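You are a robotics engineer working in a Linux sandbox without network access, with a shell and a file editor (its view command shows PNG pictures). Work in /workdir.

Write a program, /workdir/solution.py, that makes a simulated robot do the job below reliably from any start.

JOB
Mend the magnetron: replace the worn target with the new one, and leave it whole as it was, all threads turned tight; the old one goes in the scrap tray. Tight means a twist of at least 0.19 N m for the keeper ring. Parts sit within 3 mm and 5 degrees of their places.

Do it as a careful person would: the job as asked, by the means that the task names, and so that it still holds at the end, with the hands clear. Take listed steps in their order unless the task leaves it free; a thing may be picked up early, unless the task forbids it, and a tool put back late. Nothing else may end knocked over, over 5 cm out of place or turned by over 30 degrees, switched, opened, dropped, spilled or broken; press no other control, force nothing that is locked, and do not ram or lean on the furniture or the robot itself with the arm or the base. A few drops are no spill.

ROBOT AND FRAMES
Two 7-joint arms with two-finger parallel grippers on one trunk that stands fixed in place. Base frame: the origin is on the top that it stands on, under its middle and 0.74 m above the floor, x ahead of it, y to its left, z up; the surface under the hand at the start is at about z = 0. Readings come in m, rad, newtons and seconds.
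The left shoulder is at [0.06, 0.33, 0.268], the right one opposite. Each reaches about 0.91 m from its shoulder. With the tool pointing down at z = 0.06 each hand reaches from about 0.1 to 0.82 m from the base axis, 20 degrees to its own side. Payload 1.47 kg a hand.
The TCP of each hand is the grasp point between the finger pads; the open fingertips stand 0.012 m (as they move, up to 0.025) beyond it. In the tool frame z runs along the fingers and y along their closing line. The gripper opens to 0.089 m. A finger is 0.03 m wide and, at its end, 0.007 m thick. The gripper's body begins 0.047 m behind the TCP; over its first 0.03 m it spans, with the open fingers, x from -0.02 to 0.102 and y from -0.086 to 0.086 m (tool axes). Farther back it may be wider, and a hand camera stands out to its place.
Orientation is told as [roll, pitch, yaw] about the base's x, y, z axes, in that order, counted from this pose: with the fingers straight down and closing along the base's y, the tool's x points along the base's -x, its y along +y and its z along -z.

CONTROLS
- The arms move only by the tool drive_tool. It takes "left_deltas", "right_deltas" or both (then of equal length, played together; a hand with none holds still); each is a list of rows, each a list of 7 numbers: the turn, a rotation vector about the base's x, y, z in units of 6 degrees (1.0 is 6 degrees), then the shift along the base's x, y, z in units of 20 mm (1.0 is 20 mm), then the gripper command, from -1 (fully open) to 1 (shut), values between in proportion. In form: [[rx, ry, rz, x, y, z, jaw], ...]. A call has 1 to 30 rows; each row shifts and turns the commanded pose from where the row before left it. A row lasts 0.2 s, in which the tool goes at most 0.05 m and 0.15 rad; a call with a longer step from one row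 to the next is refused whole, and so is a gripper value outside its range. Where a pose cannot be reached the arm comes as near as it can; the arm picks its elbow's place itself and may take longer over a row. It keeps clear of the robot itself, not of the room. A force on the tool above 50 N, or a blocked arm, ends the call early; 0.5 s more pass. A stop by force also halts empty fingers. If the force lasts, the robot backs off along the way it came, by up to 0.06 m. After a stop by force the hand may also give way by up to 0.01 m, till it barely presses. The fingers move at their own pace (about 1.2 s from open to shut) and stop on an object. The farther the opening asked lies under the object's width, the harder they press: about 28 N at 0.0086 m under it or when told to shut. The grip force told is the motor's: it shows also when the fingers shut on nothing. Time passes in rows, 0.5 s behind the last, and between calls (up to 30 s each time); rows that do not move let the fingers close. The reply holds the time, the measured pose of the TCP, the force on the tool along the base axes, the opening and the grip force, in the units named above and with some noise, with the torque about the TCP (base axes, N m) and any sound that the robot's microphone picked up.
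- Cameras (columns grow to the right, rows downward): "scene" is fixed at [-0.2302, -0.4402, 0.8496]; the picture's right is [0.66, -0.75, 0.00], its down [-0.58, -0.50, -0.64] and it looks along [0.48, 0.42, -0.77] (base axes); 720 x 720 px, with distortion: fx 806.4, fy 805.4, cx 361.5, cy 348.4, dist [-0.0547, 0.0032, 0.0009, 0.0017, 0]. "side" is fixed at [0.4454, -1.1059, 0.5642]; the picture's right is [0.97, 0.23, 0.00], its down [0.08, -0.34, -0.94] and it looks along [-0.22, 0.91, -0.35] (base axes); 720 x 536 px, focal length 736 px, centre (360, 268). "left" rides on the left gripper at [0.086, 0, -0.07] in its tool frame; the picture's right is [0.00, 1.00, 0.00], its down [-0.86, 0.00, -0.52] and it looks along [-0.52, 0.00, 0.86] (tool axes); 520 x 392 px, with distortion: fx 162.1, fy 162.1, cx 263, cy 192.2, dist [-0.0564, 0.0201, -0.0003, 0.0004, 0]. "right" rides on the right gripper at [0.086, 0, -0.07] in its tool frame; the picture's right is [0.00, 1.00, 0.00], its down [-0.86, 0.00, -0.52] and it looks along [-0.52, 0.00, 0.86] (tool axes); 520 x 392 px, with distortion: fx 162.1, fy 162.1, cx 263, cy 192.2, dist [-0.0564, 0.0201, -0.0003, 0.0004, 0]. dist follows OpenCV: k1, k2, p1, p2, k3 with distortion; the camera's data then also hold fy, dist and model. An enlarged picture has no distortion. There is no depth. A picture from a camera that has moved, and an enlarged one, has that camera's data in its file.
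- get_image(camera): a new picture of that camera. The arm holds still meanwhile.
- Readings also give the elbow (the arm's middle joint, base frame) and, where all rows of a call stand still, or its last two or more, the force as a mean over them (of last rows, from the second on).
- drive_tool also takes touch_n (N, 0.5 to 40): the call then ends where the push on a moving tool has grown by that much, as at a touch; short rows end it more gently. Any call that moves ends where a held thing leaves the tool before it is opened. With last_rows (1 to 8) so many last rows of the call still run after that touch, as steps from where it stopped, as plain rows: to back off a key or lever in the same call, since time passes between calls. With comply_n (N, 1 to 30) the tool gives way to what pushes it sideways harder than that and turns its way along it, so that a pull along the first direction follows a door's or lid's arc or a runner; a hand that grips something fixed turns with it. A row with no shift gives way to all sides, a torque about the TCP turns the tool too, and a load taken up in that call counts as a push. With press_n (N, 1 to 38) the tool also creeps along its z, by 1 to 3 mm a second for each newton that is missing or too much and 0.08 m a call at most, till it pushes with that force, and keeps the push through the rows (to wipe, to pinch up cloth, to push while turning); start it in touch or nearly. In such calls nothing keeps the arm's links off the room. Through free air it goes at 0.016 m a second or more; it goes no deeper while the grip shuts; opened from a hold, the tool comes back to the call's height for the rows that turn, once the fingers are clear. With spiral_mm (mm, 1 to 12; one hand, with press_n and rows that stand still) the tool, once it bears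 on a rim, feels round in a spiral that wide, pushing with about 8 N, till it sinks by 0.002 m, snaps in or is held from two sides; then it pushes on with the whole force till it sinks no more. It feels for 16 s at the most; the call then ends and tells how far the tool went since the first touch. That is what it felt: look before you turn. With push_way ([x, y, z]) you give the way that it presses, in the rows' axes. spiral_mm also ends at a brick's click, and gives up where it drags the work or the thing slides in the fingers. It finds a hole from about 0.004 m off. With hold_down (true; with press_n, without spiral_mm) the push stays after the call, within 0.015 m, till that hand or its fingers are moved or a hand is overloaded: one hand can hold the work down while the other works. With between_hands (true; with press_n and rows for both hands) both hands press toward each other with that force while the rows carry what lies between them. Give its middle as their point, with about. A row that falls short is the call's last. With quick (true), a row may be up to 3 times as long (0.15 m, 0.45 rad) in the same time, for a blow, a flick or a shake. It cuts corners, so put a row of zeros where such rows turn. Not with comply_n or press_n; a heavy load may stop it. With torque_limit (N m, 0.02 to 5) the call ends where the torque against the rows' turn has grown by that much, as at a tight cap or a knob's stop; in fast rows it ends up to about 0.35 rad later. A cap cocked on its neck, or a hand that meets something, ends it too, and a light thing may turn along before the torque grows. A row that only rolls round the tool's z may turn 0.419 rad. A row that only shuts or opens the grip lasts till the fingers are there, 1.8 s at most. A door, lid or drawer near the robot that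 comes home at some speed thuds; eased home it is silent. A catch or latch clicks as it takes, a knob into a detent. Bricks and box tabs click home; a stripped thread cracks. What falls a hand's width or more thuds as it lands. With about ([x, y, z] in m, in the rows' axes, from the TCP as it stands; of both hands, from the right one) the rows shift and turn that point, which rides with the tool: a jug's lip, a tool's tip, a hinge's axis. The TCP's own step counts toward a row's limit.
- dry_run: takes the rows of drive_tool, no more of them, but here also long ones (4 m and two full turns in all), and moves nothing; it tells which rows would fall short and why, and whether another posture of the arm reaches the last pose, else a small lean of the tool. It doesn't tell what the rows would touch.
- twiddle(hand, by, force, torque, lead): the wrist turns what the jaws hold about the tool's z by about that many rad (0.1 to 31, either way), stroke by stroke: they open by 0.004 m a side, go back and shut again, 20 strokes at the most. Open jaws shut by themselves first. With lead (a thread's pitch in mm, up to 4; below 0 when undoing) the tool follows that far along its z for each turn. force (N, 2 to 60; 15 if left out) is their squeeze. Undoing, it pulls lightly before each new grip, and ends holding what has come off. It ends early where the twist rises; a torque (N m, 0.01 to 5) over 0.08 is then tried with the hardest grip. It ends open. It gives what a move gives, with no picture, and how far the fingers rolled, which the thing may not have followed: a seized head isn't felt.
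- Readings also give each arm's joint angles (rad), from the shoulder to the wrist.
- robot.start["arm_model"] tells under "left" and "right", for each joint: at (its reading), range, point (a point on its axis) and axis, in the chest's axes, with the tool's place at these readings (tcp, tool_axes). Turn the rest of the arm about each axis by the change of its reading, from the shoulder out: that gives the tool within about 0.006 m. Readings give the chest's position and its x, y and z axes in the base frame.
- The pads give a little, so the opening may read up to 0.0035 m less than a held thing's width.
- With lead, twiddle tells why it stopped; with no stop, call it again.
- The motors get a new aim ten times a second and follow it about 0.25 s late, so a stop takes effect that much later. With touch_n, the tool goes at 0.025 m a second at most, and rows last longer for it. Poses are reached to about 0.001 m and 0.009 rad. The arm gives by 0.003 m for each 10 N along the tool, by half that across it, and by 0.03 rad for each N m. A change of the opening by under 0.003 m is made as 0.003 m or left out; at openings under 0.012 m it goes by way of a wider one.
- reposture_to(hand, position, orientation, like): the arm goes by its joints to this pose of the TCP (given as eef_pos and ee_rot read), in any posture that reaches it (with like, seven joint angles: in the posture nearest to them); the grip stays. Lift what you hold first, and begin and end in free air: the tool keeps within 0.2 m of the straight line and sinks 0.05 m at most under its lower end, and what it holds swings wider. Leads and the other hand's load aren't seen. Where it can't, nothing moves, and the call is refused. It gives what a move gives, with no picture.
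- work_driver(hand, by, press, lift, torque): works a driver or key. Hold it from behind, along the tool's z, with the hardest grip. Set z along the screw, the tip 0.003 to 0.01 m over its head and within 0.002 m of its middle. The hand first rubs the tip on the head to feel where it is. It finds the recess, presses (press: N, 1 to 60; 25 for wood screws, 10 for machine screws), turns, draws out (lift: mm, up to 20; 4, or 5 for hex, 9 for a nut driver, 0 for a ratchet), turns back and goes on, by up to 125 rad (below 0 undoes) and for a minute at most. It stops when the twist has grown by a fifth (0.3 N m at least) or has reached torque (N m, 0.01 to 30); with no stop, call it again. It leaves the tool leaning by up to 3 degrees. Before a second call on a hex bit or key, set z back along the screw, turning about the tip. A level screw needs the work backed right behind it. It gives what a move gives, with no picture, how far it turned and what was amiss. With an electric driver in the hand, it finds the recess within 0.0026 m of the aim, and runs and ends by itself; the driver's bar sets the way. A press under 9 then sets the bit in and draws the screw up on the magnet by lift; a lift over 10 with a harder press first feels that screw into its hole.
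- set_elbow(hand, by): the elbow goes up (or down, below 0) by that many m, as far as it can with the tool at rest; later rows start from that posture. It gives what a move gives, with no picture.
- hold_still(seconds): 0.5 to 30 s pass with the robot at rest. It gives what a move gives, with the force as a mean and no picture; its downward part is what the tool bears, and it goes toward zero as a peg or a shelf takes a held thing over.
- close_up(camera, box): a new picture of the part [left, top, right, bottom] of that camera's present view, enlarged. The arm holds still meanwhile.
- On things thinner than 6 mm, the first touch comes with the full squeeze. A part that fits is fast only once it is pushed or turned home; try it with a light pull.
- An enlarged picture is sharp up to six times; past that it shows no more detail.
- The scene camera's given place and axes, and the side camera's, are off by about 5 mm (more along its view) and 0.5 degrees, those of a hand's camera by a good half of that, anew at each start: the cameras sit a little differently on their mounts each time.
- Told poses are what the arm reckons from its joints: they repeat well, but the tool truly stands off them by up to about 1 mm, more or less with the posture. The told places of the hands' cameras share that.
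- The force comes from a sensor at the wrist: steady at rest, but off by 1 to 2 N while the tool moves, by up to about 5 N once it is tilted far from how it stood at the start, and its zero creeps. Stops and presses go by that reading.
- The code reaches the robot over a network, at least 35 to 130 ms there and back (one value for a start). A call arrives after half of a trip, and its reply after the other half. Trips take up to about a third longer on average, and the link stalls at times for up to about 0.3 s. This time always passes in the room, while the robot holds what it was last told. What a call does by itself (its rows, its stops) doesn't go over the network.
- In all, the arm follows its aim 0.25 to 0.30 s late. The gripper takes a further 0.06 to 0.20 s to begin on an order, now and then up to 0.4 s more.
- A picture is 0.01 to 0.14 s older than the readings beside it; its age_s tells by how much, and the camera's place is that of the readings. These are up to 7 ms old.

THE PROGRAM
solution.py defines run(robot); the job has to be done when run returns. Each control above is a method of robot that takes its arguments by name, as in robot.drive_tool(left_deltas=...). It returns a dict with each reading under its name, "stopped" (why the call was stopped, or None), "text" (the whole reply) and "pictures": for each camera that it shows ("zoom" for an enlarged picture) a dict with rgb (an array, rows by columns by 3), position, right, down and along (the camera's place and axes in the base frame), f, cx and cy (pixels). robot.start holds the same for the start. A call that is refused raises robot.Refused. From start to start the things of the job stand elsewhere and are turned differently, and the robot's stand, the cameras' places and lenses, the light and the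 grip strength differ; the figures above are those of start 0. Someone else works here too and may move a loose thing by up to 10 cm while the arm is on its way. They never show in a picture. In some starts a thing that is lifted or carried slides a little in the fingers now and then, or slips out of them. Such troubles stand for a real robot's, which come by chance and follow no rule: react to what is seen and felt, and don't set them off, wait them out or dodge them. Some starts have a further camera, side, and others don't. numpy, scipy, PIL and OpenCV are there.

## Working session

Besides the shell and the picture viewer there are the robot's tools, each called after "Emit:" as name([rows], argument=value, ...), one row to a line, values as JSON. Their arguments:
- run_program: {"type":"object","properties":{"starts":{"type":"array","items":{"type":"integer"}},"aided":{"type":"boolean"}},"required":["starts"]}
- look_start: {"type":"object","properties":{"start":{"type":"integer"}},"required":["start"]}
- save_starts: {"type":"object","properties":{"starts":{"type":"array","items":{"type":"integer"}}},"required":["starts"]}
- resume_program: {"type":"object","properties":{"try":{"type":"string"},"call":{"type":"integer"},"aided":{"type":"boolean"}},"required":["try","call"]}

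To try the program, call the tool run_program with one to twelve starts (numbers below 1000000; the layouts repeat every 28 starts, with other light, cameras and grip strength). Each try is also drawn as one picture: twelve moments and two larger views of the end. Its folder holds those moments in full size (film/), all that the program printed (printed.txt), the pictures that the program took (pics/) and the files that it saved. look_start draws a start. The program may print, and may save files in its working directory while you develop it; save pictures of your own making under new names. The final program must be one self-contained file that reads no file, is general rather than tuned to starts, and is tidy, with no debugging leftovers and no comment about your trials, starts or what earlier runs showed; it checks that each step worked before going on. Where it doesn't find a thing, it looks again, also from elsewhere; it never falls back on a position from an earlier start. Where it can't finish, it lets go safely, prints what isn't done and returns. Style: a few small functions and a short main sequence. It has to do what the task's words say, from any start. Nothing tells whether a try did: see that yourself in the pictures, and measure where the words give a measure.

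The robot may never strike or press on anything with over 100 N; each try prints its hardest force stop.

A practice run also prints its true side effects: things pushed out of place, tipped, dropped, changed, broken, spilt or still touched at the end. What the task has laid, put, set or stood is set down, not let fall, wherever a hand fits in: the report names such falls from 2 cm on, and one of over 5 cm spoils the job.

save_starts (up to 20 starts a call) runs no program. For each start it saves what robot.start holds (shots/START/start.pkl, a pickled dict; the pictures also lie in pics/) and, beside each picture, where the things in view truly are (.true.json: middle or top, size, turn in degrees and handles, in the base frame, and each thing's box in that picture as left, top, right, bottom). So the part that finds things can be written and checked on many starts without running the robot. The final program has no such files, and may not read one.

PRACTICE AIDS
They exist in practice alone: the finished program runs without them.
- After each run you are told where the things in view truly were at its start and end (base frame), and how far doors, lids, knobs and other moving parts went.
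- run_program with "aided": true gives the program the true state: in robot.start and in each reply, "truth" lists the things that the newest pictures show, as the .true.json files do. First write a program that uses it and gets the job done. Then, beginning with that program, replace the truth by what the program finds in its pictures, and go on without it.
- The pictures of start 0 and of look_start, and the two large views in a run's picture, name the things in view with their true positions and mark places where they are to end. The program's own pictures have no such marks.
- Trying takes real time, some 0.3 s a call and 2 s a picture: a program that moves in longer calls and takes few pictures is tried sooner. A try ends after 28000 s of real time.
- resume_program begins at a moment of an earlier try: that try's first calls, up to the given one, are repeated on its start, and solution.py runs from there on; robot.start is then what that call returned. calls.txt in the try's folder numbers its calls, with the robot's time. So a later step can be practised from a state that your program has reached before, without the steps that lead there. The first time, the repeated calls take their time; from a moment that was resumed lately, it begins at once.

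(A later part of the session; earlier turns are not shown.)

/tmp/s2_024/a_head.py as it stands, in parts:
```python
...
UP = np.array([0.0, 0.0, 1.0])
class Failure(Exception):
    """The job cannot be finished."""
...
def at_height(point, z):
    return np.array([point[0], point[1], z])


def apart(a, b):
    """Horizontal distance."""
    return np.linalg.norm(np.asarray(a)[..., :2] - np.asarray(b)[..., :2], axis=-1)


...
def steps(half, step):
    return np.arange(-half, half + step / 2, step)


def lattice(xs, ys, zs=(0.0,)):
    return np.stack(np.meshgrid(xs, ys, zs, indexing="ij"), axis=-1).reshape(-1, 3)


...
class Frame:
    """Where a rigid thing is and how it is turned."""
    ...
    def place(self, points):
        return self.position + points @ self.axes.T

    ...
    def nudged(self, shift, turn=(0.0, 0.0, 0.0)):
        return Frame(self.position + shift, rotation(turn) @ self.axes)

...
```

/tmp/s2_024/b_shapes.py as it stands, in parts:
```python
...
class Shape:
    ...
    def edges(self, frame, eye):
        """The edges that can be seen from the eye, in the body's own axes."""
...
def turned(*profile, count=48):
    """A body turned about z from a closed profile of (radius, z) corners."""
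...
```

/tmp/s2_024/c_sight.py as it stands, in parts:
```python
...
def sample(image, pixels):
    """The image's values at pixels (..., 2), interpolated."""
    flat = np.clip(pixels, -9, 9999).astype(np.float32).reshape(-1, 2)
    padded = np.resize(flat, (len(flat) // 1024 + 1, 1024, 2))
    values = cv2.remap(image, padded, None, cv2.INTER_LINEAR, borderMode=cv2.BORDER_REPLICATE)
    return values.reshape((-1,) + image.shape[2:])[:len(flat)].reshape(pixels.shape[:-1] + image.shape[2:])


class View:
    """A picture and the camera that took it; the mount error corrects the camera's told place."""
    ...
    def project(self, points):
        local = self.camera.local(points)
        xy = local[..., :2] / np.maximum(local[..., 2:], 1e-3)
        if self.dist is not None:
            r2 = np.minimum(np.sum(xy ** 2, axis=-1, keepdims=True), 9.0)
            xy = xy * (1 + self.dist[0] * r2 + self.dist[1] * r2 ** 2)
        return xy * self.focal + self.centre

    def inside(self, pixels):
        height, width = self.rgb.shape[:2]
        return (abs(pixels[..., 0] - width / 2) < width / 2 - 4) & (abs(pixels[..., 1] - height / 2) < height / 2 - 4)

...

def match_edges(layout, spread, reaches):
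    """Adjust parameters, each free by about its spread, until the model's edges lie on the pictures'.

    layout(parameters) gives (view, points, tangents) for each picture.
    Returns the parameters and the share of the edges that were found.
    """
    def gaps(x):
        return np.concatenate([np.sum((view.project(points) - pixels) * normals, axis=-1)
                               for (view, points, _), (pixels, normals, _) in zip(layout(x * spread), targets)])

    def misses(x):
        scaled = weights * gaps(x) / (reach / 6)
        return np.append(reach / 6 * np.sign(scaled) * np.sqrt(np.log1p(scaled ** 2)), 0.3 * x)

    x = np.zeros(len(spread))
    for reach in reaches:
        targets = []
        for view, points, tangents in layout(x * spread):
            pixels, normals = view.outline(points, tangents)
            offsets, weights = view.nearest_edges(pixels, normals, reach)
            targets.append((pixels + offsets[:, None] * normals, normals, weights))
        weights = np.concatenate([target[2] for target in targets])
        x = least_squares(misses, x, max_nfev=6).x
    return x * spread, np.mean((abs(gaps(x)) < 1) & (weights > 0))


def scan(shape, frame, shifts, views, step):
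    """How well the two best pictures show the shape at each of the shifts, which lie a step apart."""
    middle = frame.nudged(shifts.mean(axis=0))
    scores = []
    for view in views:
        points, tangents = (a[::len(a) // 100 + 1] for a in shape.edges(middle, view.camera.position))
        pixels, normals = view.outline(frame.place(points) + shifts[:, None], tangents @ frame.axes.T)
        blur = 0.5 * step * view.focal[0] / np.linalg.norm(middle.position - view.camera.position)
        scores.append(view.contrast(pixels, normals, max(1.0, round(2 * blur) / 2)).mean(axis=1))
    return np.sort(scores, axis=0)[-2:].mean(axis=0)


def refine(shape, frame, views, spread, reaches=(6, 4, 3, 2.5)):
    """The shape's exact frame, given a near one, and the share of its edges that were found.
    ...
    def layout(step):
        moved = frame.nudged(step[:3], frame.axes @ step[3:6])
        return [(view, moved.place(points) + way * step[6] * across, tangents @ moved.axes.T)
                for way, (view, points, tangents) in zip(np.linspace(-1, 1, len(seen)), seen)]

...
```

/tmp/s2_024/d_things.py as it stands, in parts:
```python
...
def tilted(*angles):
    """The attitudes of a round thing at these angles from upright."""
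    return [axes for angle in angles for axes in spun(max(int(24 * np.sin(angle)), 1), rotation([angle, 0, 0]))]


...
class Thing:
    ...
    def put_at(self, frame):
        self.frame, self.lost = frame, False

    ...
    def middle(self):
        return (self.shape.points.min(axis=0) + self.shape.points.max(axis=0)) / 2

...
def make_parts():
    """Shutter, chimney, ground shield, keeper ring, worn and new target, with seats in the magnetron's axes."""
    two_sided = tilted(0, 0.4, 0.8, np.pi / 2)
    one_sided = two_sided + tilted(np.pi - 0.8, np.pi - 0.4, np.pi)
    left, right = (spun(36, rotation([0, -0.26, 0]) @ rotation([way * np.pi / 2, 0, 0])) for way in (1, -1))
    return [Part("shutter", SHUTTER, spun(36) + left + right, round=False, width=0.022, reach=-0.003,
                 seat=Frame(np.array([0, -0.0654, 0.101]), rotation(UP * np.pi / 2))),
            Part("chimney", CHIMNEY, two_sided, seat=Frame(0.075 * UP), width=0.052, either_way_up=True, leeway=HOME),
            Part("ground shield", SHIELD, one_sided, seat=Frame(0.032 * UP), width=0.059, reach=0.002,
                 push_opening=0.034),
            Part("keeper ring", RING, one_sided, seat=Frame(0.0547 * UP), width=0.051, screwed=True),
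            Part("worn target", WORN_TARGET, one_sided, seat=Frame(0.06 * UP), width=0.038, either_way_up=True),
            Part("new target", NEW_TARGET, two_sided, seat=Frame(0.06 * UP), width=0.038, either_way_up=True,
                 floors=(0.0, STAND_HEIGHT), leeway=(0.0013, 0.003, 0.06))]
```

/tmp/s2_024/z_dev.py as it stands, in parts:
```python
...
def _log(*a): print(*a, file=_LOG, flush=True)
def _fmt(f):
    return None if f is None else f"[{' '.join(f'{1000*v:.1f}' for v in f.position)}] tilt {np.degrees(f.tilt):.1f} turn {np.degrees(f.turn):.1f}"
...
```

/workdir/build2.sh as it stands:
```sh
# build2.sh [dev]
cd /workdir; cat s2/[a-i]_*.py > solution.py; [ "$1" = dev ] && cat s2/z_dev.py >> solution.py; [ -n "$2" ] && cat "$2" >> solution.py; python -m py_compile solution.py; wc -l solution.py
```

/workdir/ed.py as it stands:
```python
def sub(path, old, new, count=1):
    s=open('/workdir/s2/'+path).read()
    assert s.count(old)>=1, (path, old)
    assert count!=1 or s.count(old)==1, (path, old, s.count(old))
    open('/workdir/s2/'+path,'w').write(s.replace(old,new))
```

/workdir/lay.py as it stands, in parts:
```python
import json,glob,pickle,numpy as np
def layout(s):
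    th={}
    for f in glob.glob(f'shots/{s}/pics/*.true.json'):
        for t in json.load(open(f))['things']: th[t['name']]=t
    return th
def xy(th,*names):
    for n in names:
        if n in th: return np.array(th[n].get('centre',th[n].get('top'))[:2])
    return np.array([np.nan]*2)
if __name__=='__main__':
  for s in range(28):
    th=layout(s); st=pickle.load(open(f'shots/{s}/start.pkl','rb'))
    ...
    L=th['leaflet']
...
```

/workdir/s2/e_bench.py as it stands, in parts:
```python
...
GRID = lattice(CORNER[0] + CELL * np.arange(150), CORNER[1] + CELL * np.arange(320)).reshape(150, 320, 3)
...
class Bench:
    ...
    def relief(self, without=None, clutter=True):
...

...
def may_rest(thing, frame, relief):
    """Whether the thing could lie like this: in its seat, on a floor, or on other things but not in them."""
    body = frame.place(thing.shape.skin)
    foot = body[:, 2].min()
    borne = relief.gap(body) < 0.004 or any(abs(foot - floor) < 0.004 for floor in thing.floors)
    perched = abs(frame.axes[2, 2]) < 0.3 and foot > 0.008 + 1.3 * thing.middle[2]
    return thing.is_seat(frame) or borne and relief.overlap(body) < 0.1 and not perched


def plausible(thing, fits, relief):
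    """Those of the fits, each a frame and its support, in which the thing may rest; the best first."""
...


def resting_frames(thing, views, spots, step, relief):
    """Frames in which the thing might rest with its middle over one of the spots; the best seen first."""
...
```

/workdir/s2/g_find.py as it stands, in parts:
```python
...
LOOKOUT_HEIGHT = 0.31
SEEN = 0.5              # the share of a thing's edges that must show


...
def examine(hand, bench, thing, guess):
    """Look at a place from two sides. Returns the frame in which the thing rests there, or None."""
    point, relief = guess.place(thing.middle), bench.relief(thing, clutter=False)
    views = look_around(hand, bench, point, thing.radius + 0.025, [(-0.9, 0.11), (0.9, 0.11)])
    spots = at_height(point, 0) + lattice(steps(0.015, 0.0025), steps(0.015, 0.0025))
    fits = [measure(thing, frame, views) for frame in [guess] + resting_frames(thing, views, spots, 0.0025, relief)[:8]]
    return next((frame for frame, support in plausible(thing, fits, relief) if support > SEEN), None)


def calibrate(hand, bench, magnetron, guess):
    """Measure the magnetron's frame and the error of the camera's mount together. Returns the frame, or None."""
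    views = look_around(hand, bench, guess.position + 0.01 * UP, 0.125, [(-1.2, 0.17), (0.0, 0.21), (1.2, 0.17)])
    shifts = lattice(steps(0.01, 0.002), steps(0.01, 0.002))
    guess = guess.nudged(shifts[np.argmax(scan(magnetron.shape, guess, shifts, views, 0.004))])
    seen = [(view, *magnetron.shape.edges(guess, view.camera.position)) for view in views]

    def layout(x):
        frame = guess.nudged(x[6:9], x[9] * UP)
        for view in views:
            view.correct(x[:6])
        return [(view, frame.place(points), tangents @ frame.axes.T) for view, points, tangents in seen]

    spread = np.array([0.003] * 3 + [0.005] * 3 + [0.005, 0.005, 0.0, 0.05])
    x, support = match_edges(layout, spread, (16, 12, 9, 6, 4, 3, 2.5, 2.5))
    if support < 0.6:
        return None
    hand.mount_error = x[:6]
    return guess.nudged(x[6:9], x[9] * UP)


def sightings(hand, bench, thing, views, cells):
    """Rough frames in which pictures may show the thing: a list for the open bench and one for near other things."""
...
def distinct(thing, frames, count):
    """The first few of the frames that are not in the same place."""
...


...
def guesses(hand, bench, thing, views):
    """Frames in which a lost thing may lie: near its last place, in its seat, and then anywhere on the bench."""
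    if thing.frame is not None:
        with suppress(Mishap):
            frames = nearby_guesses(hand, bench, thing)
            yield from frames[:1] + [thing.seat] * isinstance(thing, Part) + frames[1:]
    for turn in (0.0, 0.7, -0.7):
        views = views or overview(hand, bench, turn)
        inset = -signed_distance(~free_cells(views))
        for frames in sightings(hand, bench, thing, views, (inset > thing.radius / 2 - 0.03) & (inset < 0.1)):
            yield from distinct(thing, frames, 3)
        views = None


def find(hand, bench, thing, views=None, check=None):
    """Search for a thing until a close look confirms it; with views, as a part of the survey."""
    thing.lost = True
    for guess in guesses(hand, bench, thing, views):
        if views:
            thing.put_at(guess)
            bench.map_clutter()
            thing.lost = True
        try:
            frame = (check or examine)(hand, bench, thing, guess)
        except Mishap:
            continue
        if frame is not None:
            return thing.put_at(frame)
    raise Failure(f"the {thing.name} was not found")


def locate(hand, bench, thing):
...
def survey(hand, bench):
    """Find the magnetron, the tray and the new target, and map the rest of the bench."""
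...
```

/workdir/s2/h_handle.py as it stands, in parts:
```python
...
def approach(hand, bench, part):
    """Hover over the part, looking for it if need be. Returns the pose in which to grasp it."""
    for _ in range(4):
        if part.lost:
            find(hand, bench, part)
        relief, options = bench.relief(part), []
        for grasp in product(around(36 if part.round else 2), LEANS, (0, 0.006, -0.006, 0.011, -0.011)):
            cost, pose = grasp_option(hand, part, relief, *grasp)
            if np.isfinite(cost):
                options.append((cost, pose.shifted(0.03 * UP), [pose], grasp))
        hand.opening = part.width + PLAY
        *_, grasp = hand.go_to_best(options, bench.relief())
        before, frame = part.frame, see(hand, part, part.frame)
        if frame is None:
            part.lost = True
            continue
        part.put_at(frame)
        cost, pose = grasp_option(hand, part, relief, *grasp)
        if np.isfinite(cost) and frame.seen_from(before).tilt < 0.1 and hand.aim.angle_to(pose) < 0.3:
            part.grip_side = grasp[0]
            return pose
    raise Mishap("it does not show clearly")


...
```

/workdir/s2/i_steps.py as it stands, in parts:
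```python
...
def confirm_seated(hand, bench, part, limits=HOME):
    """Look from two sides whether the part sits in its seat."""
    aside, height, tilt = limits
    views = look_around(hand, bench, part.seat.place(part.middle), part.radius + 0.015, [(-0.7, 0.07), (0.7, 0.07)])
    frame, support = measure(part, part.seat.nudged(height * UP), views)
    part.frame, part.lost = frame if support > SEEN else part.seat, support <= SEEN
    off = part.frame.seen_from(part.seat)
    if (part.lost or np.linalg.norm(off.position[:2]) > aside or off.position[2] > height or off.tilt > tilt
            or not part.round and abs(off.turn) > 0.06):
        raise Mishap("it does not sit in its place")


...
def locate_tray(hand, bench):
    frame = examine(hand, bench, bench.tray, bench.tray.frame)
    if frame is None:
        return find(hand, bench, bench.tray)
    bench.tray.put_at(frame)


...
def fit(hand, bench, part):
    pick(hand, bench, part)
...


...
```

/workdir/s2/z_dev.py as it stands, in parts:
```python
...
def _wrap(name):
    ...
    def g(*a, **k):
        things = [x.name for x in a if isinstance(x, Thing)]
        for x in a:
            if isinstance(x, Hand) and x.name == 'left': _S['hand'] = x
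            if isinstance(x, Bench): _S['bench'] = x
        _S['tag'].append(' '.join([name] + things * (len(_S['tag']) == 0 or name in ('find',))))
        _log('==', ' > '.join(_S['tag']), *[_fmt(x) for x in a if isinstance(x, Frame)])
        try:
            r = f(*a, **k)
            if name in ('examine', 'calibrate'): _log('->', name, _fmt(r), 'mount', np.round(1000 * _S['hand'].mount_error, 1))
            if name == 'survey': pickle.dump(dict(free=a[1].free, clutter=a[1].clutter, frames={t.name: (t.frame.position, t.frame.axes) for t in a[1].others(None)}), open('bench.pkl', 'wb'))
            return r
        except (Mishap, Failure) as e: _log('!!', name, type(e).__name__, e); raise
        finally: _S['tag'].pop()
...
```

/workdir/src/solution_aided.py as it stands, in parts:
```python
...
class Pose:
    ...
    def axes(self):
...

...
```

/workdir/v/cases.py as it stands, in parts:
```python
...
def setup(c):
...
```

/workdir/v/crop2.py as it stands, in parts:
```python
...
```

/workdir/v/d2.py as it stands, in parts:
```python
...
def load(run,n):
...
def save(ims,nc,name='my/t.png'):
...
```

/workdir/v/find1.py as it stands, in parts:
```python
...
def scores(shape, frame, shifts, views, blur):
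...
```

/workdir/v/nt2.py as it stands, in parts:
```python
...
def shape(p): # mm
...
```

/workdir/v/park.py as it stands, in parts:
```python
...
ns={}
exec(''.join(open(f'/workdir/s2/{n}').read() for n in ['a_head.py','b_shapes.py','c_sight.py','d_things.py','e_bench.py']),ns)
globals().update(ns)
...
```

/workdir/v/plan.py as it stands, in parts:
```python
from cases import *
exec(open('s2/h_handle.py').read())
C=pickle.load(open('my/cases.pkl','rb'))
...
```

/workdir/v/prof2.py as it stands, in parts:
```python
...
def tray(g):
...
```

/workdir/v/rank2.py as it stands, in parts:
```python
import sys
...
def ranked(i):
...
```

View /workdir/my/t.png

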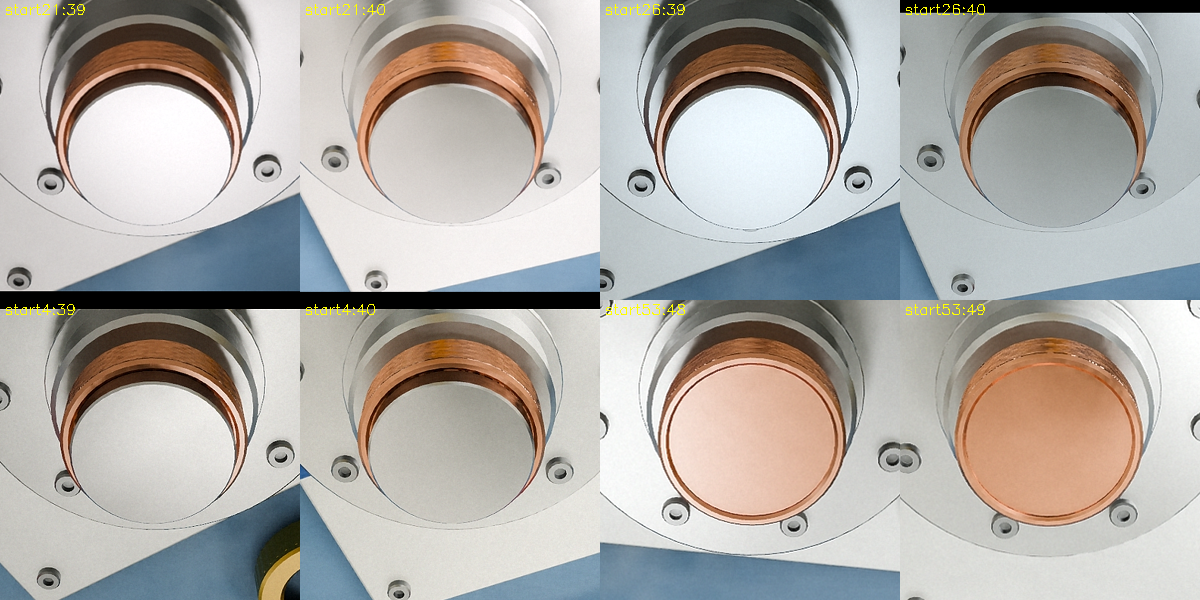

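```bash
cd /workdir && cat > v/copper.py <<'E'
import glob,pickle,numpy as np,cv2,collections
exec(''.join(open(f'/workdir/s2/{n}').read() for n in ['a_head.py','b_shapes.py','c_sight.py']))
S=collections.defaultdict(list)
for run in sorted(glob.glob('runs/02[2-4]_start*')):
    try: b=pickle.load(open(run+'/bench.pkl','rb'))
    except: continue
    c=b['frames']['magnetron'][0]; T={}
    for f in sorted(glob.glob(run+'/data/*.pkl')):
        d=pickle.load(open(f,'rb'))
        for t in d['truth'] or []: T[t['name']]=t
        if 'dist' in d['picture'] and d['picture']['dist'] is not None: continue
        v=View(d['picture'],d['mount_error'])
        def tint(p):
            px=v.project(p+lattice(steps(0.004,0.002),steps(0.004,0.002)))
            if not v.inside(px).all(): return None
            r,g,bl=np.log(sample(v.rgb,px).mean(0)+8); return round(float(r-bl),2)
        tag=d['tag']
        for n in ('worn target','new target'):
            if n in T and n in tag and any(k in tag for k in ('approach','confirm','check_hold','examine')) and 'stand' not in tag and 'tray' not in tag:
                p=np.array(T[n]['centre'])
                if T[n]['tilt']<10 and np.linalg.norm(v.camera.position-p)<0.25:
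                    x=tint(p+0.003*UP)
                    if x is not None: S[n].append((x,run[5:],f[-7:-4]))
        if 'worn target' in T and 'new target' in T and 'target' in tag and 'check_hold' not in tag and all(apart(T[n]['centre'],c)>0.06 for n in ('worn target','new target')) and np.linalg.norm(v.camera.position-c)<0.33:
            x=tint(c+0.06*UP)
            if x is not None: S['bare'].append((x,run[5:],f[-7:-4]))
for k,v in S.items():
    v.sort(); print(k,len(v),v[:4],'...',v[len(v)//2][0],'...',v[-4:])
E
python v/copper.py; python - <<'E'
import re,glob,collections
S=collections.defaultdict(list)
for f in sorted(glob.glob('/workdir/runs/02[2-4]_start*/log.txt')):
    for l in open(f):
        if l.startswith('=='): tag=l.split(' > ')[-1].split()[0] if ' > ' in l else 'step'
        m=re.match(r'measure (.*?):.* s=(\S+)',l)
        if m and tag in('confirm_seated','approach','check_hold'): S[tag,m.group(1)].append(float(m.group(2)))
for k in sorted(S): v=sorted(S[k]); print(k,len(v),v[:7],v[len(v)//2])
E
```

```text
worn target 129 [(-0.06, '023_start44', '032'), (-0.06, '023_start44', '034'), (-0.05, '022_start25', '032'), (-0.05, '023_start44', '030')] ... 0.05 ... [(0.16, '022_start20', '034'), (0.21, '022_start20', '030'), (0.22, '022_start20', '035'), (0.24, '022_start20', '031')]
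new target 133 [(-0.11, '022_start25', '045'), (-0.09, '022_start25', '036'), (-0.08, '022_start25', '042'), (-0.08, '022_start25', '043')] ... 0.02 ... [(0.14, '022_start20', '036'), (0.14, '022_start20', '038'), (0.16, '022_start20', '040'), (0.18, '022_start20', '039')]
bare 34 [(0.05, '024_start51', '046'), (0.06, '024_start53', '051'), (0.09, '024_start53', '050'), (0.11, '024_start28', '060')] ... 0.43 ... [(0.63, '023_start50', '047'), (0.63, '024_start32', '046'), (0.67, '023_start50', '046'), (0.81, '024_start32', '048')]
('approach', 'chimney') 55 [0.06, 0.06, 0.72, 0.72, 0.73, 0.74, 0.74] 0.78
('approach', 'ground shield') 51 [0.07, 0.08, 0.52, 0.55, 0.65, 0.69, 0.7] 0.8
('approach', 'keeper ring') 48 [0.01, 0.33, 0.65, 0.67, 0.7, 0.7, 0.72] 0.81
('approach', 'new target') 33 [0.54, 0.63, 0.68, 0.68, 0.7, 0.71, 0.72] 0.83
('approach', 'shutter') 70 [0.04, 0.67, 0.68, 0.73, 0.75, 0.75, 0.75] 0.82
('approach', 'worn target') 27 [0.28, 0.81, 0.82, 0.82, 0.84, 0.84, 0.84] 0.88
('check_hold', 'chimney') 107 [0.63, 0.66, 0.68, 0.68, 0.7, 0.7, 0.71] 0.81
('check_hold', 'ground shield') 103 [0.49, 0.56, 0.68, 0.7, 0.7, 0.72, 0.73] 0.88
('check_hold', 'keeper ring') 105 [0.6, 0.62, 0.62, 0.64, 0.66, 0.66, 0.66] 0.84
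('check_hold', 'new target') 51 [0.67, 0.68, 0.72, 0.73, 0.74, 0.74, 0.74] 0.79
('check_hold', 'shutter') 140 [0.54, 0.54, 0.55, 0.55, 0.59, 0.59, 0.59] 0.81
('check_hold', 'worn target') 52 [0.7, 0.79, 0.8, 0.82, 0.83, 0.83, 0.84] 0.92
('confirm_seated', 'chimney') 20 [0.57, 0.63, 0.68, 0.71, 0.72, 0.74, 0.74] 0.77
('confirm_seated', 'ground shield') 40 [0.65, 0.67, 0.67, 0.68, 0.68, 0.7, 0.72] 0.77
('confirm_seated', 'keeper ring') 40 [0.57, 0.61, 0.62, 0.64, 0.65, 0.65, 0.68] 0.8
('confirm_seated', 'new target') 23 [0.5, 0.54, 0.59, 0.61, 0.62, 0.63, 0.64] 0.71
('confirm_seated', 'shutter') 38 [0.61, 0.63, 0.64, 0.64, 0.66, 0.66, 0.67] 0.71
```

```bash
cd /workdir && python - <<'E'
import pickle
for r in ('024_start51','024_start28','022_start20'): print(r, pickle.load(open(f'/workdir/runs/{r}/bench.pkl','rb'))['frames']['magnetron'][0])
E
python v/crop2.py 300 4 0.04 024_start51:46:.21,-.02,.06 024_start53:50:.26,.13,.06 024_start53:51:.26,.13,.06 024_start28:60:.21,-.02,.06 022_start20:30:.26,.23,.063 022_start20:31:.26,.23,.063 022_start20:39:.26,.23,.063 022_start20:40:.26,.23,.063
```

```text
024_start51 [ 0.20971315 -0.02035299  0.        ]
024_start28 [ 0.20994437 -0.02025441  0.        ]
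022_start20 [0.25982043 0.22934587 0.        ]
```

View /workdir/my/t.png

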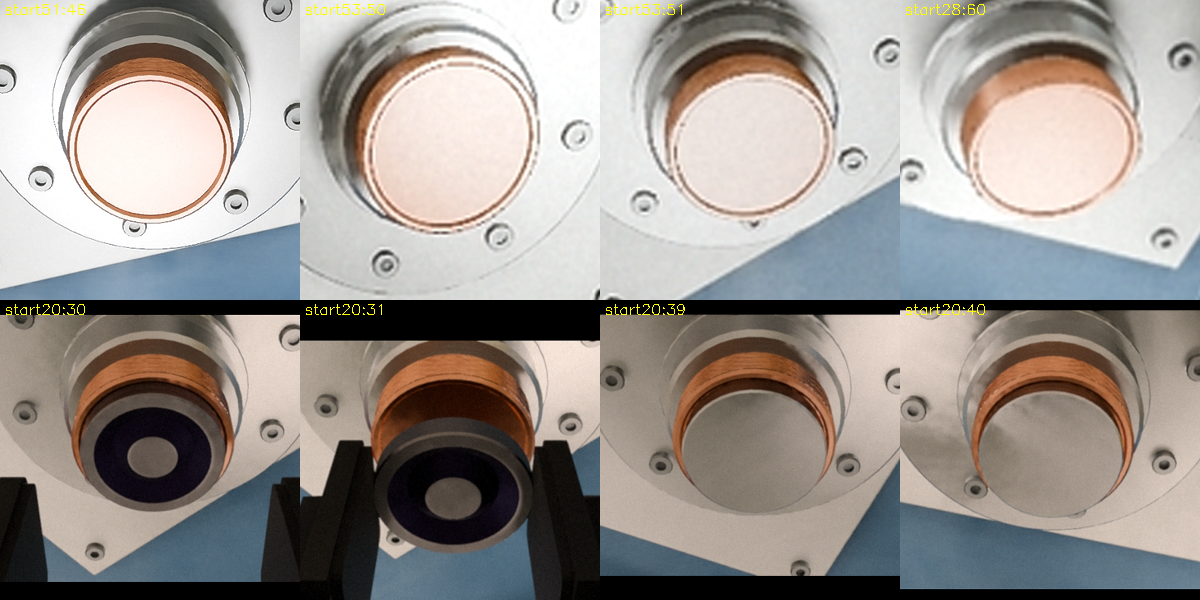

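```bash
cd /workdir && cat > v/rim.py <<'E'
import glob,pickle,numpy as np,cv2,collections
exec(''.join(open(f'/workdir/s2/{n}').read() for n in ['a_head.py','b_shapes.py','c_sight.py']))
RIMS={'a':turned((20.2,1.6),(22.2,1.6),(21,1.6)), 'b':turned((0,1.6),(20.2,1.6),(0,0)),'c':turned((20.2,0),(20.2,1.6),(22.2,1.6),(0,-9))}
RIMS['a']=turned((0,-9),(22.2,1.6),(20.2,1.6),(0,0))
S=collections.defaultdict(list)
for run in sorted(glob.glob('runs/02[2-4]_start*')):
    try: b=pickle.load(open(run+'/bench.pkl','rb'))
    except: continue
    c=b['frames']['magnetron'][0]; T={}; seat=Frame(c+0.06*UP)
    for f in sorted(glob.glob(run+'/data/*.pkl')):
        d=pickle.load(open(f,'rb'))
        for t in d['truth'] or []: T[t['name']]=t
        tag=d['tag']
        if d['picture'].get('dist') is not None or 'target' not in tag or 'check_hold' in tag or 'worn target' not in T: continue
        v=View(d['picture'],d['mount_error'])
        if not v.inside(v.project(seat.place(RIMS['a'].points))).all() or np.linalg.norm(v.camera.position-seat.position)>0.3: continue
        seated=[n for n in ('worn target','new target') if np.linalg.norm(np.array(T[n]['centre'])-seat.position)<0.008]
        for k,R in RIMS.items():
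            S[k,(seated or ['bare'])[0], np.linalg.norm(v.camera.position-seat.position)<0.22].append((round(float(refine(R,seat,[v],[0.001]*3+[0]*3,(4,3,2.5))[1]),2),run[5:],f[-7:-4]))
for k in sorted(S):
    v=sorted(S[k]); print(k,len(v),v[:3],'...',v[len(v)//2][0],'...',v[-3:])
E
python v/rim.py
```

```text
('a', 'bare', np.False_) 23 [(0.4, '023_start33', '053'), (0.44, '023_start33', '054'), (0.48, '023_start46', '052')] ... 0.57 ... [(0.7, '024_start32', '048'), (0.72, '024_start32', '046'), (0.76, '024_start28', '054')]
('a', 'bare', np.True_) 12 [(0.58, '023_start50', '047'), (0.66, '024_start53', '055'), (0.72, '023_start50', '045')] ... 0.75 ... [(0.91, '024_start53', '053'), (0.92, '024_start53', '048'), (0.94, '024_start51', '046')]
('a', 'new target', np.True_) 49 [(0.32, '022_start20', '039'), (0.38, '022_start16', '040'), (0.38, '023_start35', '042')] ... 0.58 ... [(0.71, '024_start62', '047'), (0.73, '024_start28', '072'), (0.75, '022_start26', '039')]
('a', 'worn target', np.True_) 26 [(0.44, '022_start2', '030'), (0.51, '024_start66', '061'), (0.52, '023_start33', '045')] ... 0.58 ... [(0.65, '022_start4', '030'), (0.65, '023_start50', '037'), (0.66, '024_start62', '037')]
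('b', 'bare', np.False_) 23 [(0.6, '023_start33', '053'), (0.62, '023_start33', '054'), (0.62, '024_start28', '055')] ... 0.73 ... [(0.83, '024_start28', '054'), (0.83, '024_start53', '046'), (0.94, '023_start46', '053')]
('b', 'bare', np.True_) 12 [(0.6, '023_start50', '045'), (0.62, '023_start50', '046'), (0.69, '024_start53', '054')] ... 0.92 ... [(1.0, '024_start53', '048'), (1.0, '024_start53', '053'), (1.0, '024_start53', '055')]
('b', 'new target', np.True_) 49 [(0.35, '022_start20', '039'), (0.35, '024_start62', '046'), (0.38, '022_start16', '040')] ... 0.62 ... [(0.67, '022_start25', '045'), (0.69, '022_start26', '044'), (0.81, '023_start44', '039')]
('b', 'worn target', np.True_) 26 [(0.44, '022_start16', '030'), (0.52, '022_start2', '030'), (0.58, '022_start24', '030')] ... 0.62 ... [(0.69, '022_start4', '030'), (0.71, '023_start46', '043'), (0.73, '024_start51', '037')]
('c', 'bare', np.False_) 23 [(0.41, '023_start33', '053'), (0.41, '023_start33', '054'), (0.45, '023_start46', '052')] ... 0.61 ... [(0.7, '023_start46', '053'), (0.72, '024_start32', '046'), (0.77, '024_start28', '054')]
('c', 'bare', np.True_) 12 [(0.48, '023_start50', '045'), (0.54, '023_start50', '046'), (0.65, '023_start50', '047')] ... 0.71 ... [(0.78, '024_start53', '053'), (0.79, '024_start53', '048'), (0.8, '024_start51', '047')]
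('c', 'new target', np.True_) 49 [(0.33, '022_start2', '040'), (0.36, '022_start16', '040'), (0.36, '022_start20', '039')] ... 0.5 ... [(0.61, '022_start25', '045'), (0.62, '022_start4', '039'), (0.64, '022_start26', '039')]
('c', 'worn target', np.True_) 26 [(0.39, '023_start33', '045'), (0.43, '022_start2', '030'), (0.44, '023_start35', '033')] ... 0.51 ... [(0.59, '022_start26', '030'), (0.6, '022_start4', '030'), (0.62, '023_start44', '030')]
```

```bash
cd /workdir && python - <<'E'
import sys; sys.path.insert(0,'/workdir')
from ed import sub
sub('g_find.py', '''SEEN = 0.5              # the share of a thing's edges that must show
''', '''SEEN, SURE = 0.5, 0.66  # the share of a thing's edges that must show, and the share that leaves no doubt
''')
sub('g_find.py', '''    """Look at a place from two sides. Returns the frame in which the thing rests there, or None."""''',
 '''    """Look at a place from two sides. Returns the likeliest frame of the thing there, and its support."""''')
sub('g_find.py', '''    return next((frame for frame, support in plausible(thing, fits, relief) if support > SEEN), None)
''', '''    return next(iter(plausible(thing, fits, relief)), (guess, 0.0))
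''')
sub('g_find.py', '''the error of the camera's mount together. Returns the frame, or None."""''', '''the error of the camera's mount together. Returns the frame and its support."""''')
sub('g_find.py', '''        return None
    hand.mount_error = x[:6]
    return guess.nudged(x[6:9], x[9] * UP)
''', '''        return guess, 0.0
    hand.mount_error = x[:6]
    return guess.nudged(x[6:9], x[9] * UP), support
''')
sub('g_find.py', '''def find(hand, bench, thing, views=None, check=None):
    """Search for a thing until a close look confirms it; with views, as a part of the survey."""
    thing.lost = True
''', '''def find(hand, bench, thing, views=None, check=None):
    """Search for a thing until a close look leaves no doubt, or else take the best find. The survey gives views."""
    thing.lost, best = True, (None, SEEN)
''')
sub('g_find.py', '''        try:
            frame = (check or examine)(hand, bench, thing, guess)
        except Mishap:
            continue
        if frame is not None:
            return thing.put_at(frame)
    raise Failure(f"the {thing.name} was not found")
''', '''        with suppress(Mishap):
            best = max(best, (check or examine)(hand, bench, thing, guess), key=lambda fit: fit[1])
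        if best[1] > (SURE if isinstance(thing, Part) else SEEN):
            break
    if best[0] is None:
        raise Failure(f"the {thing.name} was not found")
    thing.put_at(best[0])
''')
sub('i_steps.py', '''    frame = examine(hand, bench, bench.tray, bench.tray.frame)
    if frame is None:
        return find(hand, bench, bench.tray)
    bench.tray.put_at(frame)
''', '''    frame, support = examine(hand, bench, bench.tray, bench.tray.frame)
    bench.tray.put_at(frame) if support > SEEN else find(hand, bench, bench.tray)
''')
sub('i_steps.py', '''    part.frame, part.lost = frame if support > SEEN else part.seat, support <= SEEN
''', '''    part.lost = support < 0.85 * SEEN
    part.frame = part.seat if part.lost else frame
''')
sub('h_handle.py', '''    if part.lost:
        find(hand, bench, part)
    _, _, (start, end)''', '''    find(hand, bench, part)
    _, _, (start, end)''')
sub('d_things.py', '''    two_sided = tilted(0, 0.4, 0.8, np.pi / 2)
    one_sided = two_sided + tilted(np.pi - 0.8, np.pi - 0.4, np.pi)
''', '''    two_sided, one_sided = tilted(*np.linspace(0, np.pi / 2, 5)), tilted(*np.linspace(0, np.pi, 9))
''')
sub('z_dev.py', '''_log('->', name, _fmt(r), 'mount',''', '''_log('->', name, _fmt(r[0]), f's={r[1]:.2f}', 'mount',''')
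sub('e_bench.py', '''perched = abs(frame.axes[2, 2]) < 0.3 and foot > 0.008 + 1.3 * thing.middle[2]''', '''perched = abs(frame.axes[2, 2]) < 0.3 and foot > max(0.012, 2 * thing.middle[2])''')
E
(python v/rank2.py 49 60 & python v/rank2.py 50 62; wait)
```

```text
49 start33 chimney [0.246, 0.178, 0.046] 90 rank [1] [([277, 334, 28], 47, np.float64(0.34)), ([243, 177, 47], 88, np.float64(0.33)), ([313, 274, 33], 90, np.float64(0.32))]
50 start37 chimney [0.246, 0.089, 0.046] 90 rank [0] [([241, 90, 42], 92, np.float64(0.36)), ([285, 46, 29], 95, np.float64(0.34)), ([231, 45, 31], 95, np.float64(0.34))]
62 start53 new target [0.221, 0.058, 0.011] 0 rank [0] [([221, 58, 10], 5, np.float64(0.58)), ([260, 127, 65], 6, np.float64(0.57)), ([250, 229, 40], 48, np.float64(0.51))]
60 start51 worn target [0.211, 0.114, 0.018] 66 rank [] [([245, 230, 43], 121, np.float64(0.72)), ([149, 186, 13], 117, np.float64(0.68)), ([148, 154, 11], 117, np.float64(0.67))]
```

```bash
cd /workdir && cat v/d2.py | sed -n 8,30p; cat > v/p3.py <<'E'
from rank2 import *
c=C[60]; B,part,ctr=setup(c); views=V(c['run'],*c['pics']); fr=ranked(60); relief=B.relief(part,clutter=False)
spots=at_height(ctr,0)+lattice(steps(0.005,0.0025),steps(0.005,0.0025))
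fits=[refine(part.shape,f,views,[0.003]*3+[0.15,0.15,0],(8,6,4,3)) for f in resting_frames(part,views,spots,0.0025,relief)[:30]]
fits.sort(key=lambda f:-f[1])
for f,s in fits[:4]: print(fm(f),np.round(1000*f.place(part.middle)),round(s,2),may_rest(part,f,relief))
ims=[]
for f in [fits[0][0]]+fr[:2]:
    for v in views:
        im=v.rgb.astype(np.uint8).copy(); p,t=part.shape.edges(f,v.camera.position); px=v.project(f.place(p)); cc=v.project(f.place(part.middle)); k=3.0
        im=cv2.warpAffine(im,np.array([[k,0,150-k*cc[0]],[0,k,150-k*cc[1]]]),(300,300),flags=cv2.INTER_CUBIC)
        for q in px: cv2.circle(im,tuple(np.int32(150+k*(q-cc))),0,(255,0,0))
        ims.append(im)
save(ims,3)
E
python v/p3.py
```

```text
    d=pickle.load(open(f'/workdir/runs/{run}/data/{n:03d}.pkl','rb')); d['n']=n; d['run']=run; return d
def loadall(run): return [load(run,int(f[-7:-4])) for f in sorted(glob.glob(f'/workdir/runs/{run}/data/*.pkl'))]
def tru(d,name):
    for t in d['truth'] or []:
        if t['name']==name: return t
def centre_of(run): return np.append(lay.xy(lay.layout(int(run.split('start')[1]) % 28), 'chimney', 'ground shield'), 0)
def draw(view,pts,scale=1,col=(255,0,0),im=None):
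    if im is None:
        im=np.clip(view.rgb,0,255).astype(np.uint8).copy()
        if scale!=1: im=cv2.resize(im,None,fx=scale,fy=scale,interpolation=cv2.INTER_CUBIC if scale>1 else cv2.INTER_AREA)
    for q in view.project(np.reshape(pts,(-1,3))):
        q=(q+0.5)*scale-0.5
        if np.all(abs(q)<5000): cv2.circle(im,(int(round(q[0])),int(round(q[1]))),1 if scale>1 else 0,col,-1)
    return im
def label(im,t): cv2.putText(im,t,(3,14),0,0.45,(255,255,0),1); return im
def save(ims,nc,name='my/t.png'):
    ims=list(ims)
    while len(ims)%nc: ims.append(ims[0]*0)
    cv2.imwrite(name,np.vstack([np.hstack(ims[i:i+nc]) for i in range(0,len(ims),nc)])[...,::-1])
def ortho(v,c,half,res):
    g=np.arange(-half,half,res); P=np.stack(np.meshgrid(c[0]-g,c[1]-g,[c[2]],indexing='ij'),-1)[:,:,0]
    return sample(v.rgb,v.project(P)).astype(np.uint8)
60 start51 worn target [0.211, 0.114, 0.018] 66 rank [] [([245, 230, 43], 121, np.float64(0.72)), ([149, 186, 13], 117, np.float64(0.68)), ([148, 154, 11], 117, np.float64(0.67))]
[210.2 116.3  15.8] ax [ 0.01 -0.91  0.42] [210. 113.  17.] 0.62 True
[210.6 110.3  18.5] ax [-0.01  0.92 -0.4 ] [211. 113.  17.] 0.56 True
[203.9 122.6  50.3] ax [-0.02 -0.99 -0.1 ] [204. 119.  50.] 0.55 False
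[207.8 110.5  12.5] ax [ 0.1   0.91 -0.4 ] [208. 114.  11.] 0.54 False
```

View /workdir/my/t.png

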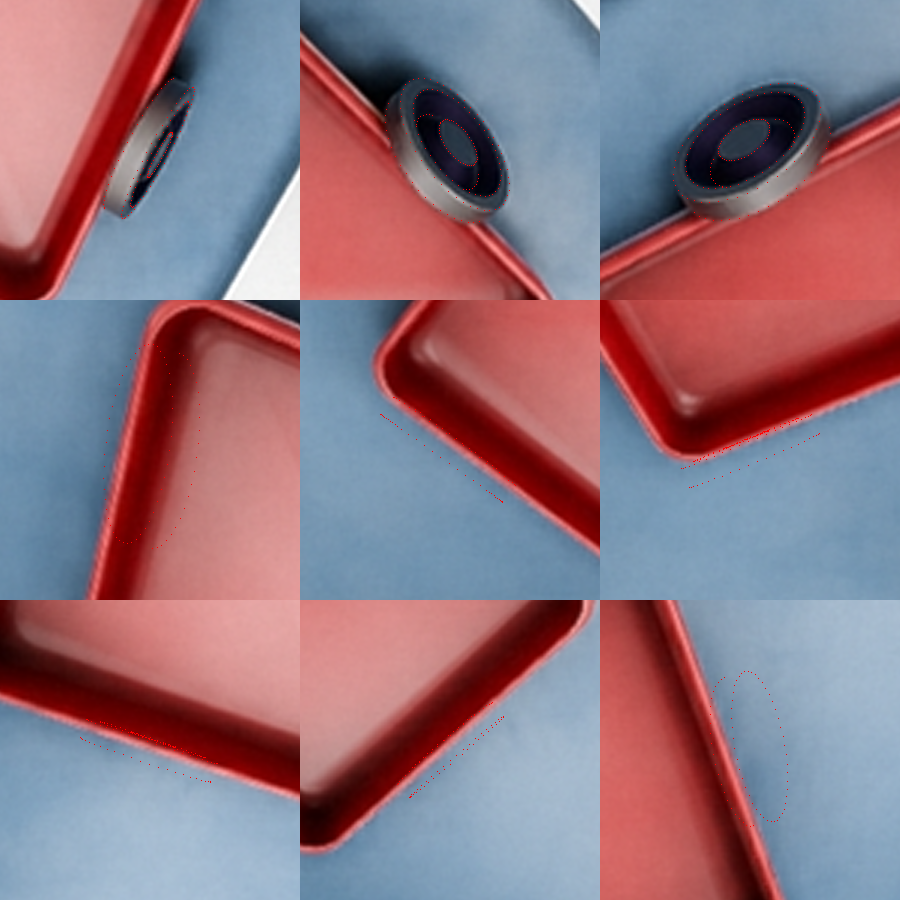

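```bash
cd /workdir && cat > v/rankall.py <<'E'
import sys
from plan import *
k,out=int(sys.argv[1]),sys.argv[2]; R={}
for i in range(k,len(C),2):
    c=C[i]; B,part,ctr=setup(c); t=c['truth'][c['name']]
    if apart(ctr,c['point'])>0.15 or ctr[2]<0: continue
    t0=time.time(); views=V(c['run'],*c['pics']); relief=B.relief(part,clutter=False); point=at_height(c['point'],0.01)
    spread = [0.003] * 3 + [0.15] * 2 + [0.0 if part.round else 0.1]
    fits=[refine(part.shape,f,views,spread,(8,6,4,3)) for fr in sightings(H,B,part,views,apart(GRID,point)<0.16) for f in fr[:100]]
    good=plausible(part,fits,relief); fr=distinct(part,[f for f,_ in good],6); sup={id(f):s for f,s in good}
    hit=[np.linalg.norm(f.place(part.middle)-ctr)<(0.012 if part.round else 0.03) for f in fr]
    R[i]=(c['run'][:3]+'/'+c['run'][9:],c['name'],t['tilt'],hit.index(True) if any(hit) else None,round(float(max([sup[id(f)] for f,h in zip(fr,hit) if h],default=0)),2),round(float(max([sup[id(f)] for f,h in zip(fr,hit) if not h],default=0)),2),round(time.time()-t0))
pickle.dump(R,open(f'my/{out}{k}.pkl','wb'))
E
cat > v/cmp.py <<'E'
import sys,pickle,numpy as np
L=[{**pickle.load(open(f'my/{n}0.pkl','rb')),**pickle.load(open(f'my/{n}1.pkl','rb'))} for n in sys.argv[1:]]
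for i in sorted(L[0]):
    if any(R[i][3]!=0 or R[i][4]-R[i][5]<0.12 for R in L): print(i,L[0][i][:3],*[R[i][3:6] for R in L])
for R in L: print('rank0',sum(r[3]==0 for r in R.values()),'listed',sum(r[3] is not None for r in R.values()),'of',len(R),'true',np.mean([r[4] for r in R.values() if r[4]]).round(3),'false',np.mean([r[5] for r in R.values()]).round(3),'time',np.mean([r[6] for r in R.values()]).round())
E
export OMP_NUM_THREADS=1 OPENBLAS_NUM_THREADS=1
(python v/rankall.py 0 old & python v/rankall.py 1 old; wait) ; python v/cmp.py old
```

```text
Still running in the background as job /tmp/bash_jobs.1000/132e16ba3cea (pid 10394).
```

```bash
cd /workdir && ls /tmp/bash_jobs.1000/132e16ba3cea; cat /tmp/bash_jobs.1000/132e16ba3cea/stdout /tmp/bash_jobs.1000/132e16ba3cea/stderr | tail -40; ps aux | grep rankall | head; grep -n "def share\|def scan" s2/c_sight.py
```

```text
pid
stderr
stdout
waiter
agent    10422  0.0  0.0   4320  2628 ?        S    15:42   0:00 grep rankall
93:def scan(shape, frame, shifts, views, step):
```

```bash
cd /workdir && python - <<'E'
import sys; sys.path.insert(0,'/workdir')
from ed import sub
sub('c_sight.py', '''def match_edges(layout''', '''def coverage(found, normals):
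    """The share of an outline that shows, as a geometric mean over two directions: a straight edge proves little."""
    directions = (normals[..., 0] + 1j * normals[..., 1]) ** 2
    seen, whole = (np.mean(w, axis=-1) ** 2 - abs(np.mean(w * directions, axis=-1)) ** 2 for w in (found, 1 + 0 * found))
    return np.sqrt(np.maximum(seen, 0) / np.maximum(whole, 0.1))


def match_edges(layout''')
sub('c_sight.py', '''        return np.concatenate([np.sum((view.project(points) - pixels) * normals, axis=-1)
                               for (view, points, _), (pixels, normals, _) in zip(layout(x * spread), targets)])
''', '''        return [np.sum((view.project(points) - pixels) * normals, axis=-1)
                for (view, points, _), (pixels, normals, _) in zip(layout(x * spread), targets)]
''')
sub('c_sight.py', '''scaled = weights * gaps(x) / (reach / 6)''', '''scaled = weights * np.concatenate(gaps(x)) / (reach / 6)''')
sub('c_sight.py', '''    return x * spread, np.mean((abs(gaps(x)) < 1) & (weights > 0))
''', '''    return x * spread, np.mean([coverage((abs(gap) < 1) & (contrast > 0), normals)
                                for gap, (_, normals, contrast) in zip(gaps(x), targets)])
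''')
sub('c_sight.py', '''        scores.append(view.contrast(pixels, normals, max(1.0, round(2 * blur) / 2)).mean(axis=1))
''', '''        scores.append(coverage(view.contrast(pixels, normals, max(1.0, round(2 * blur) / 2)), normals))
''')
E
```

```text
(no output)
```

```bash
cd /workdir && cat /tmp/bash_jobs.1000/132e16ba3cea/stdout | tail -3; export OMP_NUM_THREADS=1 OPENBLAS_NUM_THREADS=1; (python v/rankall.py 0 new & python v/rankall.py 1 new; wait) ; python v/cmp.py old new
```

```text
69 ('024/66', 'chimney', 18) (0, 0.47, 0.38)
73 ('024/66', 'keeper ring', 91) (None, 0.0, 0.78)
rank0 57 listed 62 of 71 true 0.705 false 0.492 time 26.0
Still running in the background as job /tmp/bash_jobs.1000/d16ab296b8eb (pid 10513).
```

```bash
cd /workdir && tail -n +4 /tmp/bash_jobs.1000/d16ab296b8eb/stdout; cat /tmp/bash_jobs.1000/d16ab296b8eb/stderr | tail -5; cat v/surv.py
```

```text
6 ('019/18', 'keeper ring', 0) (None, 0.0, 0.73) (None, 0.0, 0.73)
11 ('023/28', 'shutter', 90) (0, 0.52, 0.43) (0, 0.47, 0.33)
13 ('023/32', 'worn target', 90) (None, 0.0, 0.78) (0, 0.47, 0.35)
14 ('023/32', 'worn target', 90) (None, 0.0, 0.77) (0, 0.34, 0.33)
15 ('023/32', 'worn target', 90) (2, 0.67, 0.79) (0, 0.39, 0.36)
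16 ('023/32', 'worn target', 90) (None, 0.0, 0.76) (2, 0.36, 0.4)
17 ('023/32', 'worn target', 90) (2, 0.73, 0.75) (0, 0.52, 0.35)
18 ('023/32', 'worn target', 90) (None, 0.0, 0.65) (0, 0.41, 0.34)
19 ('023/32', 'worn target', 90) (None, 0.0, 0.81) (0, 0.43, 0.34)
20 ('023/33', 'shutter', 2) (0, 0.71, 0.65) (0, 0.71, 0.43)
24 ('023/37', 'chimney', 19) (0, 0.46, 0.43) (0, 0.46, 0.33)
27 ('023/39', 'chimney', 0) (0, 0.58, 0.49) (0, 0.58, 0.38)
37 ('023/51', 'ground shield', 0) (None, 0.0, 0.43) (None, 0.0, 0.27)
42 ('024/28', 'worn target', 180) (0, 0.89, 0.79) (0, 0.88, 0.77)
43 ('024/28', 'worn target', 162) (0, 0.88, 0.81) (0, 0.87, 0.6)
45 ('024/32', 'worn target', 0) (0, 0.88, 0.8) (0, 0.88, 0.41)
49 ('024/33', 'chimney', 90) (1, 0.33, 0.34) (None, 0.0, 0.33)
50 ('024/37', 'chimney', 90) (0, 0.36, 0.34) (0, 0.66, 0.3)
51 ('024/46', 'shutter', 162) (1, 0.45, 0.55) (1, 0.43, 0.45)
53 ('024/48', 'shutter', 90) (0, 0.8, 0.49) (1, 0.3, 0.34)
60 ('024/51', 'worn target', 66) (None, 0.0, 0.72) (0, 0.58, 0.34)
62 ('024/53', 'new target', 0) (0, 0.58, 0.57) (1, 0.57, 0.57)
63 ('024/53', 'new target', 0) (1, 0.54, 0.57) (0, 0.56, 0.57)
69 ('024/66', 'chimney', 18) (0, 0.47, 0.38) (0, 0.46, 0.29)
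73 ('024/66', 'keeper ring', 91) (None, 0.0, 0.78) (None, 0.0, 0.78)
rank0 57 listed 62 of 71 true 0.705 false 0.492 time 26.0
rank0 63 listed 67 of 71 true 0.668 false 0.39 time 26.0
from fall1 import *
def go(run):
    B0=bench_of(run); B=Bench(); views=[View(load(run,n)['picture']) for n in (1,2,3,4)]
    B.free=free_cells(views); B.map_clutter(); out=run
    class H: shoulder=np.array([0.06,0.33,0])
    for thing,true in ((B.magnetron,B0.magnetron),(B.tray,B0.tray),(B.stand,B0.stand)):
        t0=time.time()
        inset=-signed_distance(~free_cells(views)); cells=(inset>thing.radius/2-0.03)&(inset<0.1)
        F=[f for fr in sightings(H,B,thing,views,cells) for f in distinct(thing,fr,3)]
        d=[apart(f.position,true.frame.position) for f in F]
        out+=f' | rank {np.argmin(d)} off {1000*min(d):.0f} dz {1000*F[np.argmin(d)].position[2]:.0f} turn {np.degrees(wrap(F[np.argmin(d)].turn-true.frame.turn)):.0f} t{time.time()-t0:.0f}'
        thing.put_at(true.frame); thing.shape=true.shape
        if thing is B.magnetron:
            for p,q in zip(B.parts[:5],B0.parts): p.seat=q.seat; p.put_at(q.seat)
            for v in views: v.correct(load(run,8)['mount_error'])
            B.free=free_cells(views)
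        B.map_clutter()
    return out
if __name__=='__main__':
    from multiprocessing import Pool
    runs=sorted(os.path.basename(r) for p in sys.argv[1:] for r in glob.glob(f'runs/{p}_start*'))
    with Pool(2) as p:
        for o in p.imap(go,runs): print(o,flush=True)
```

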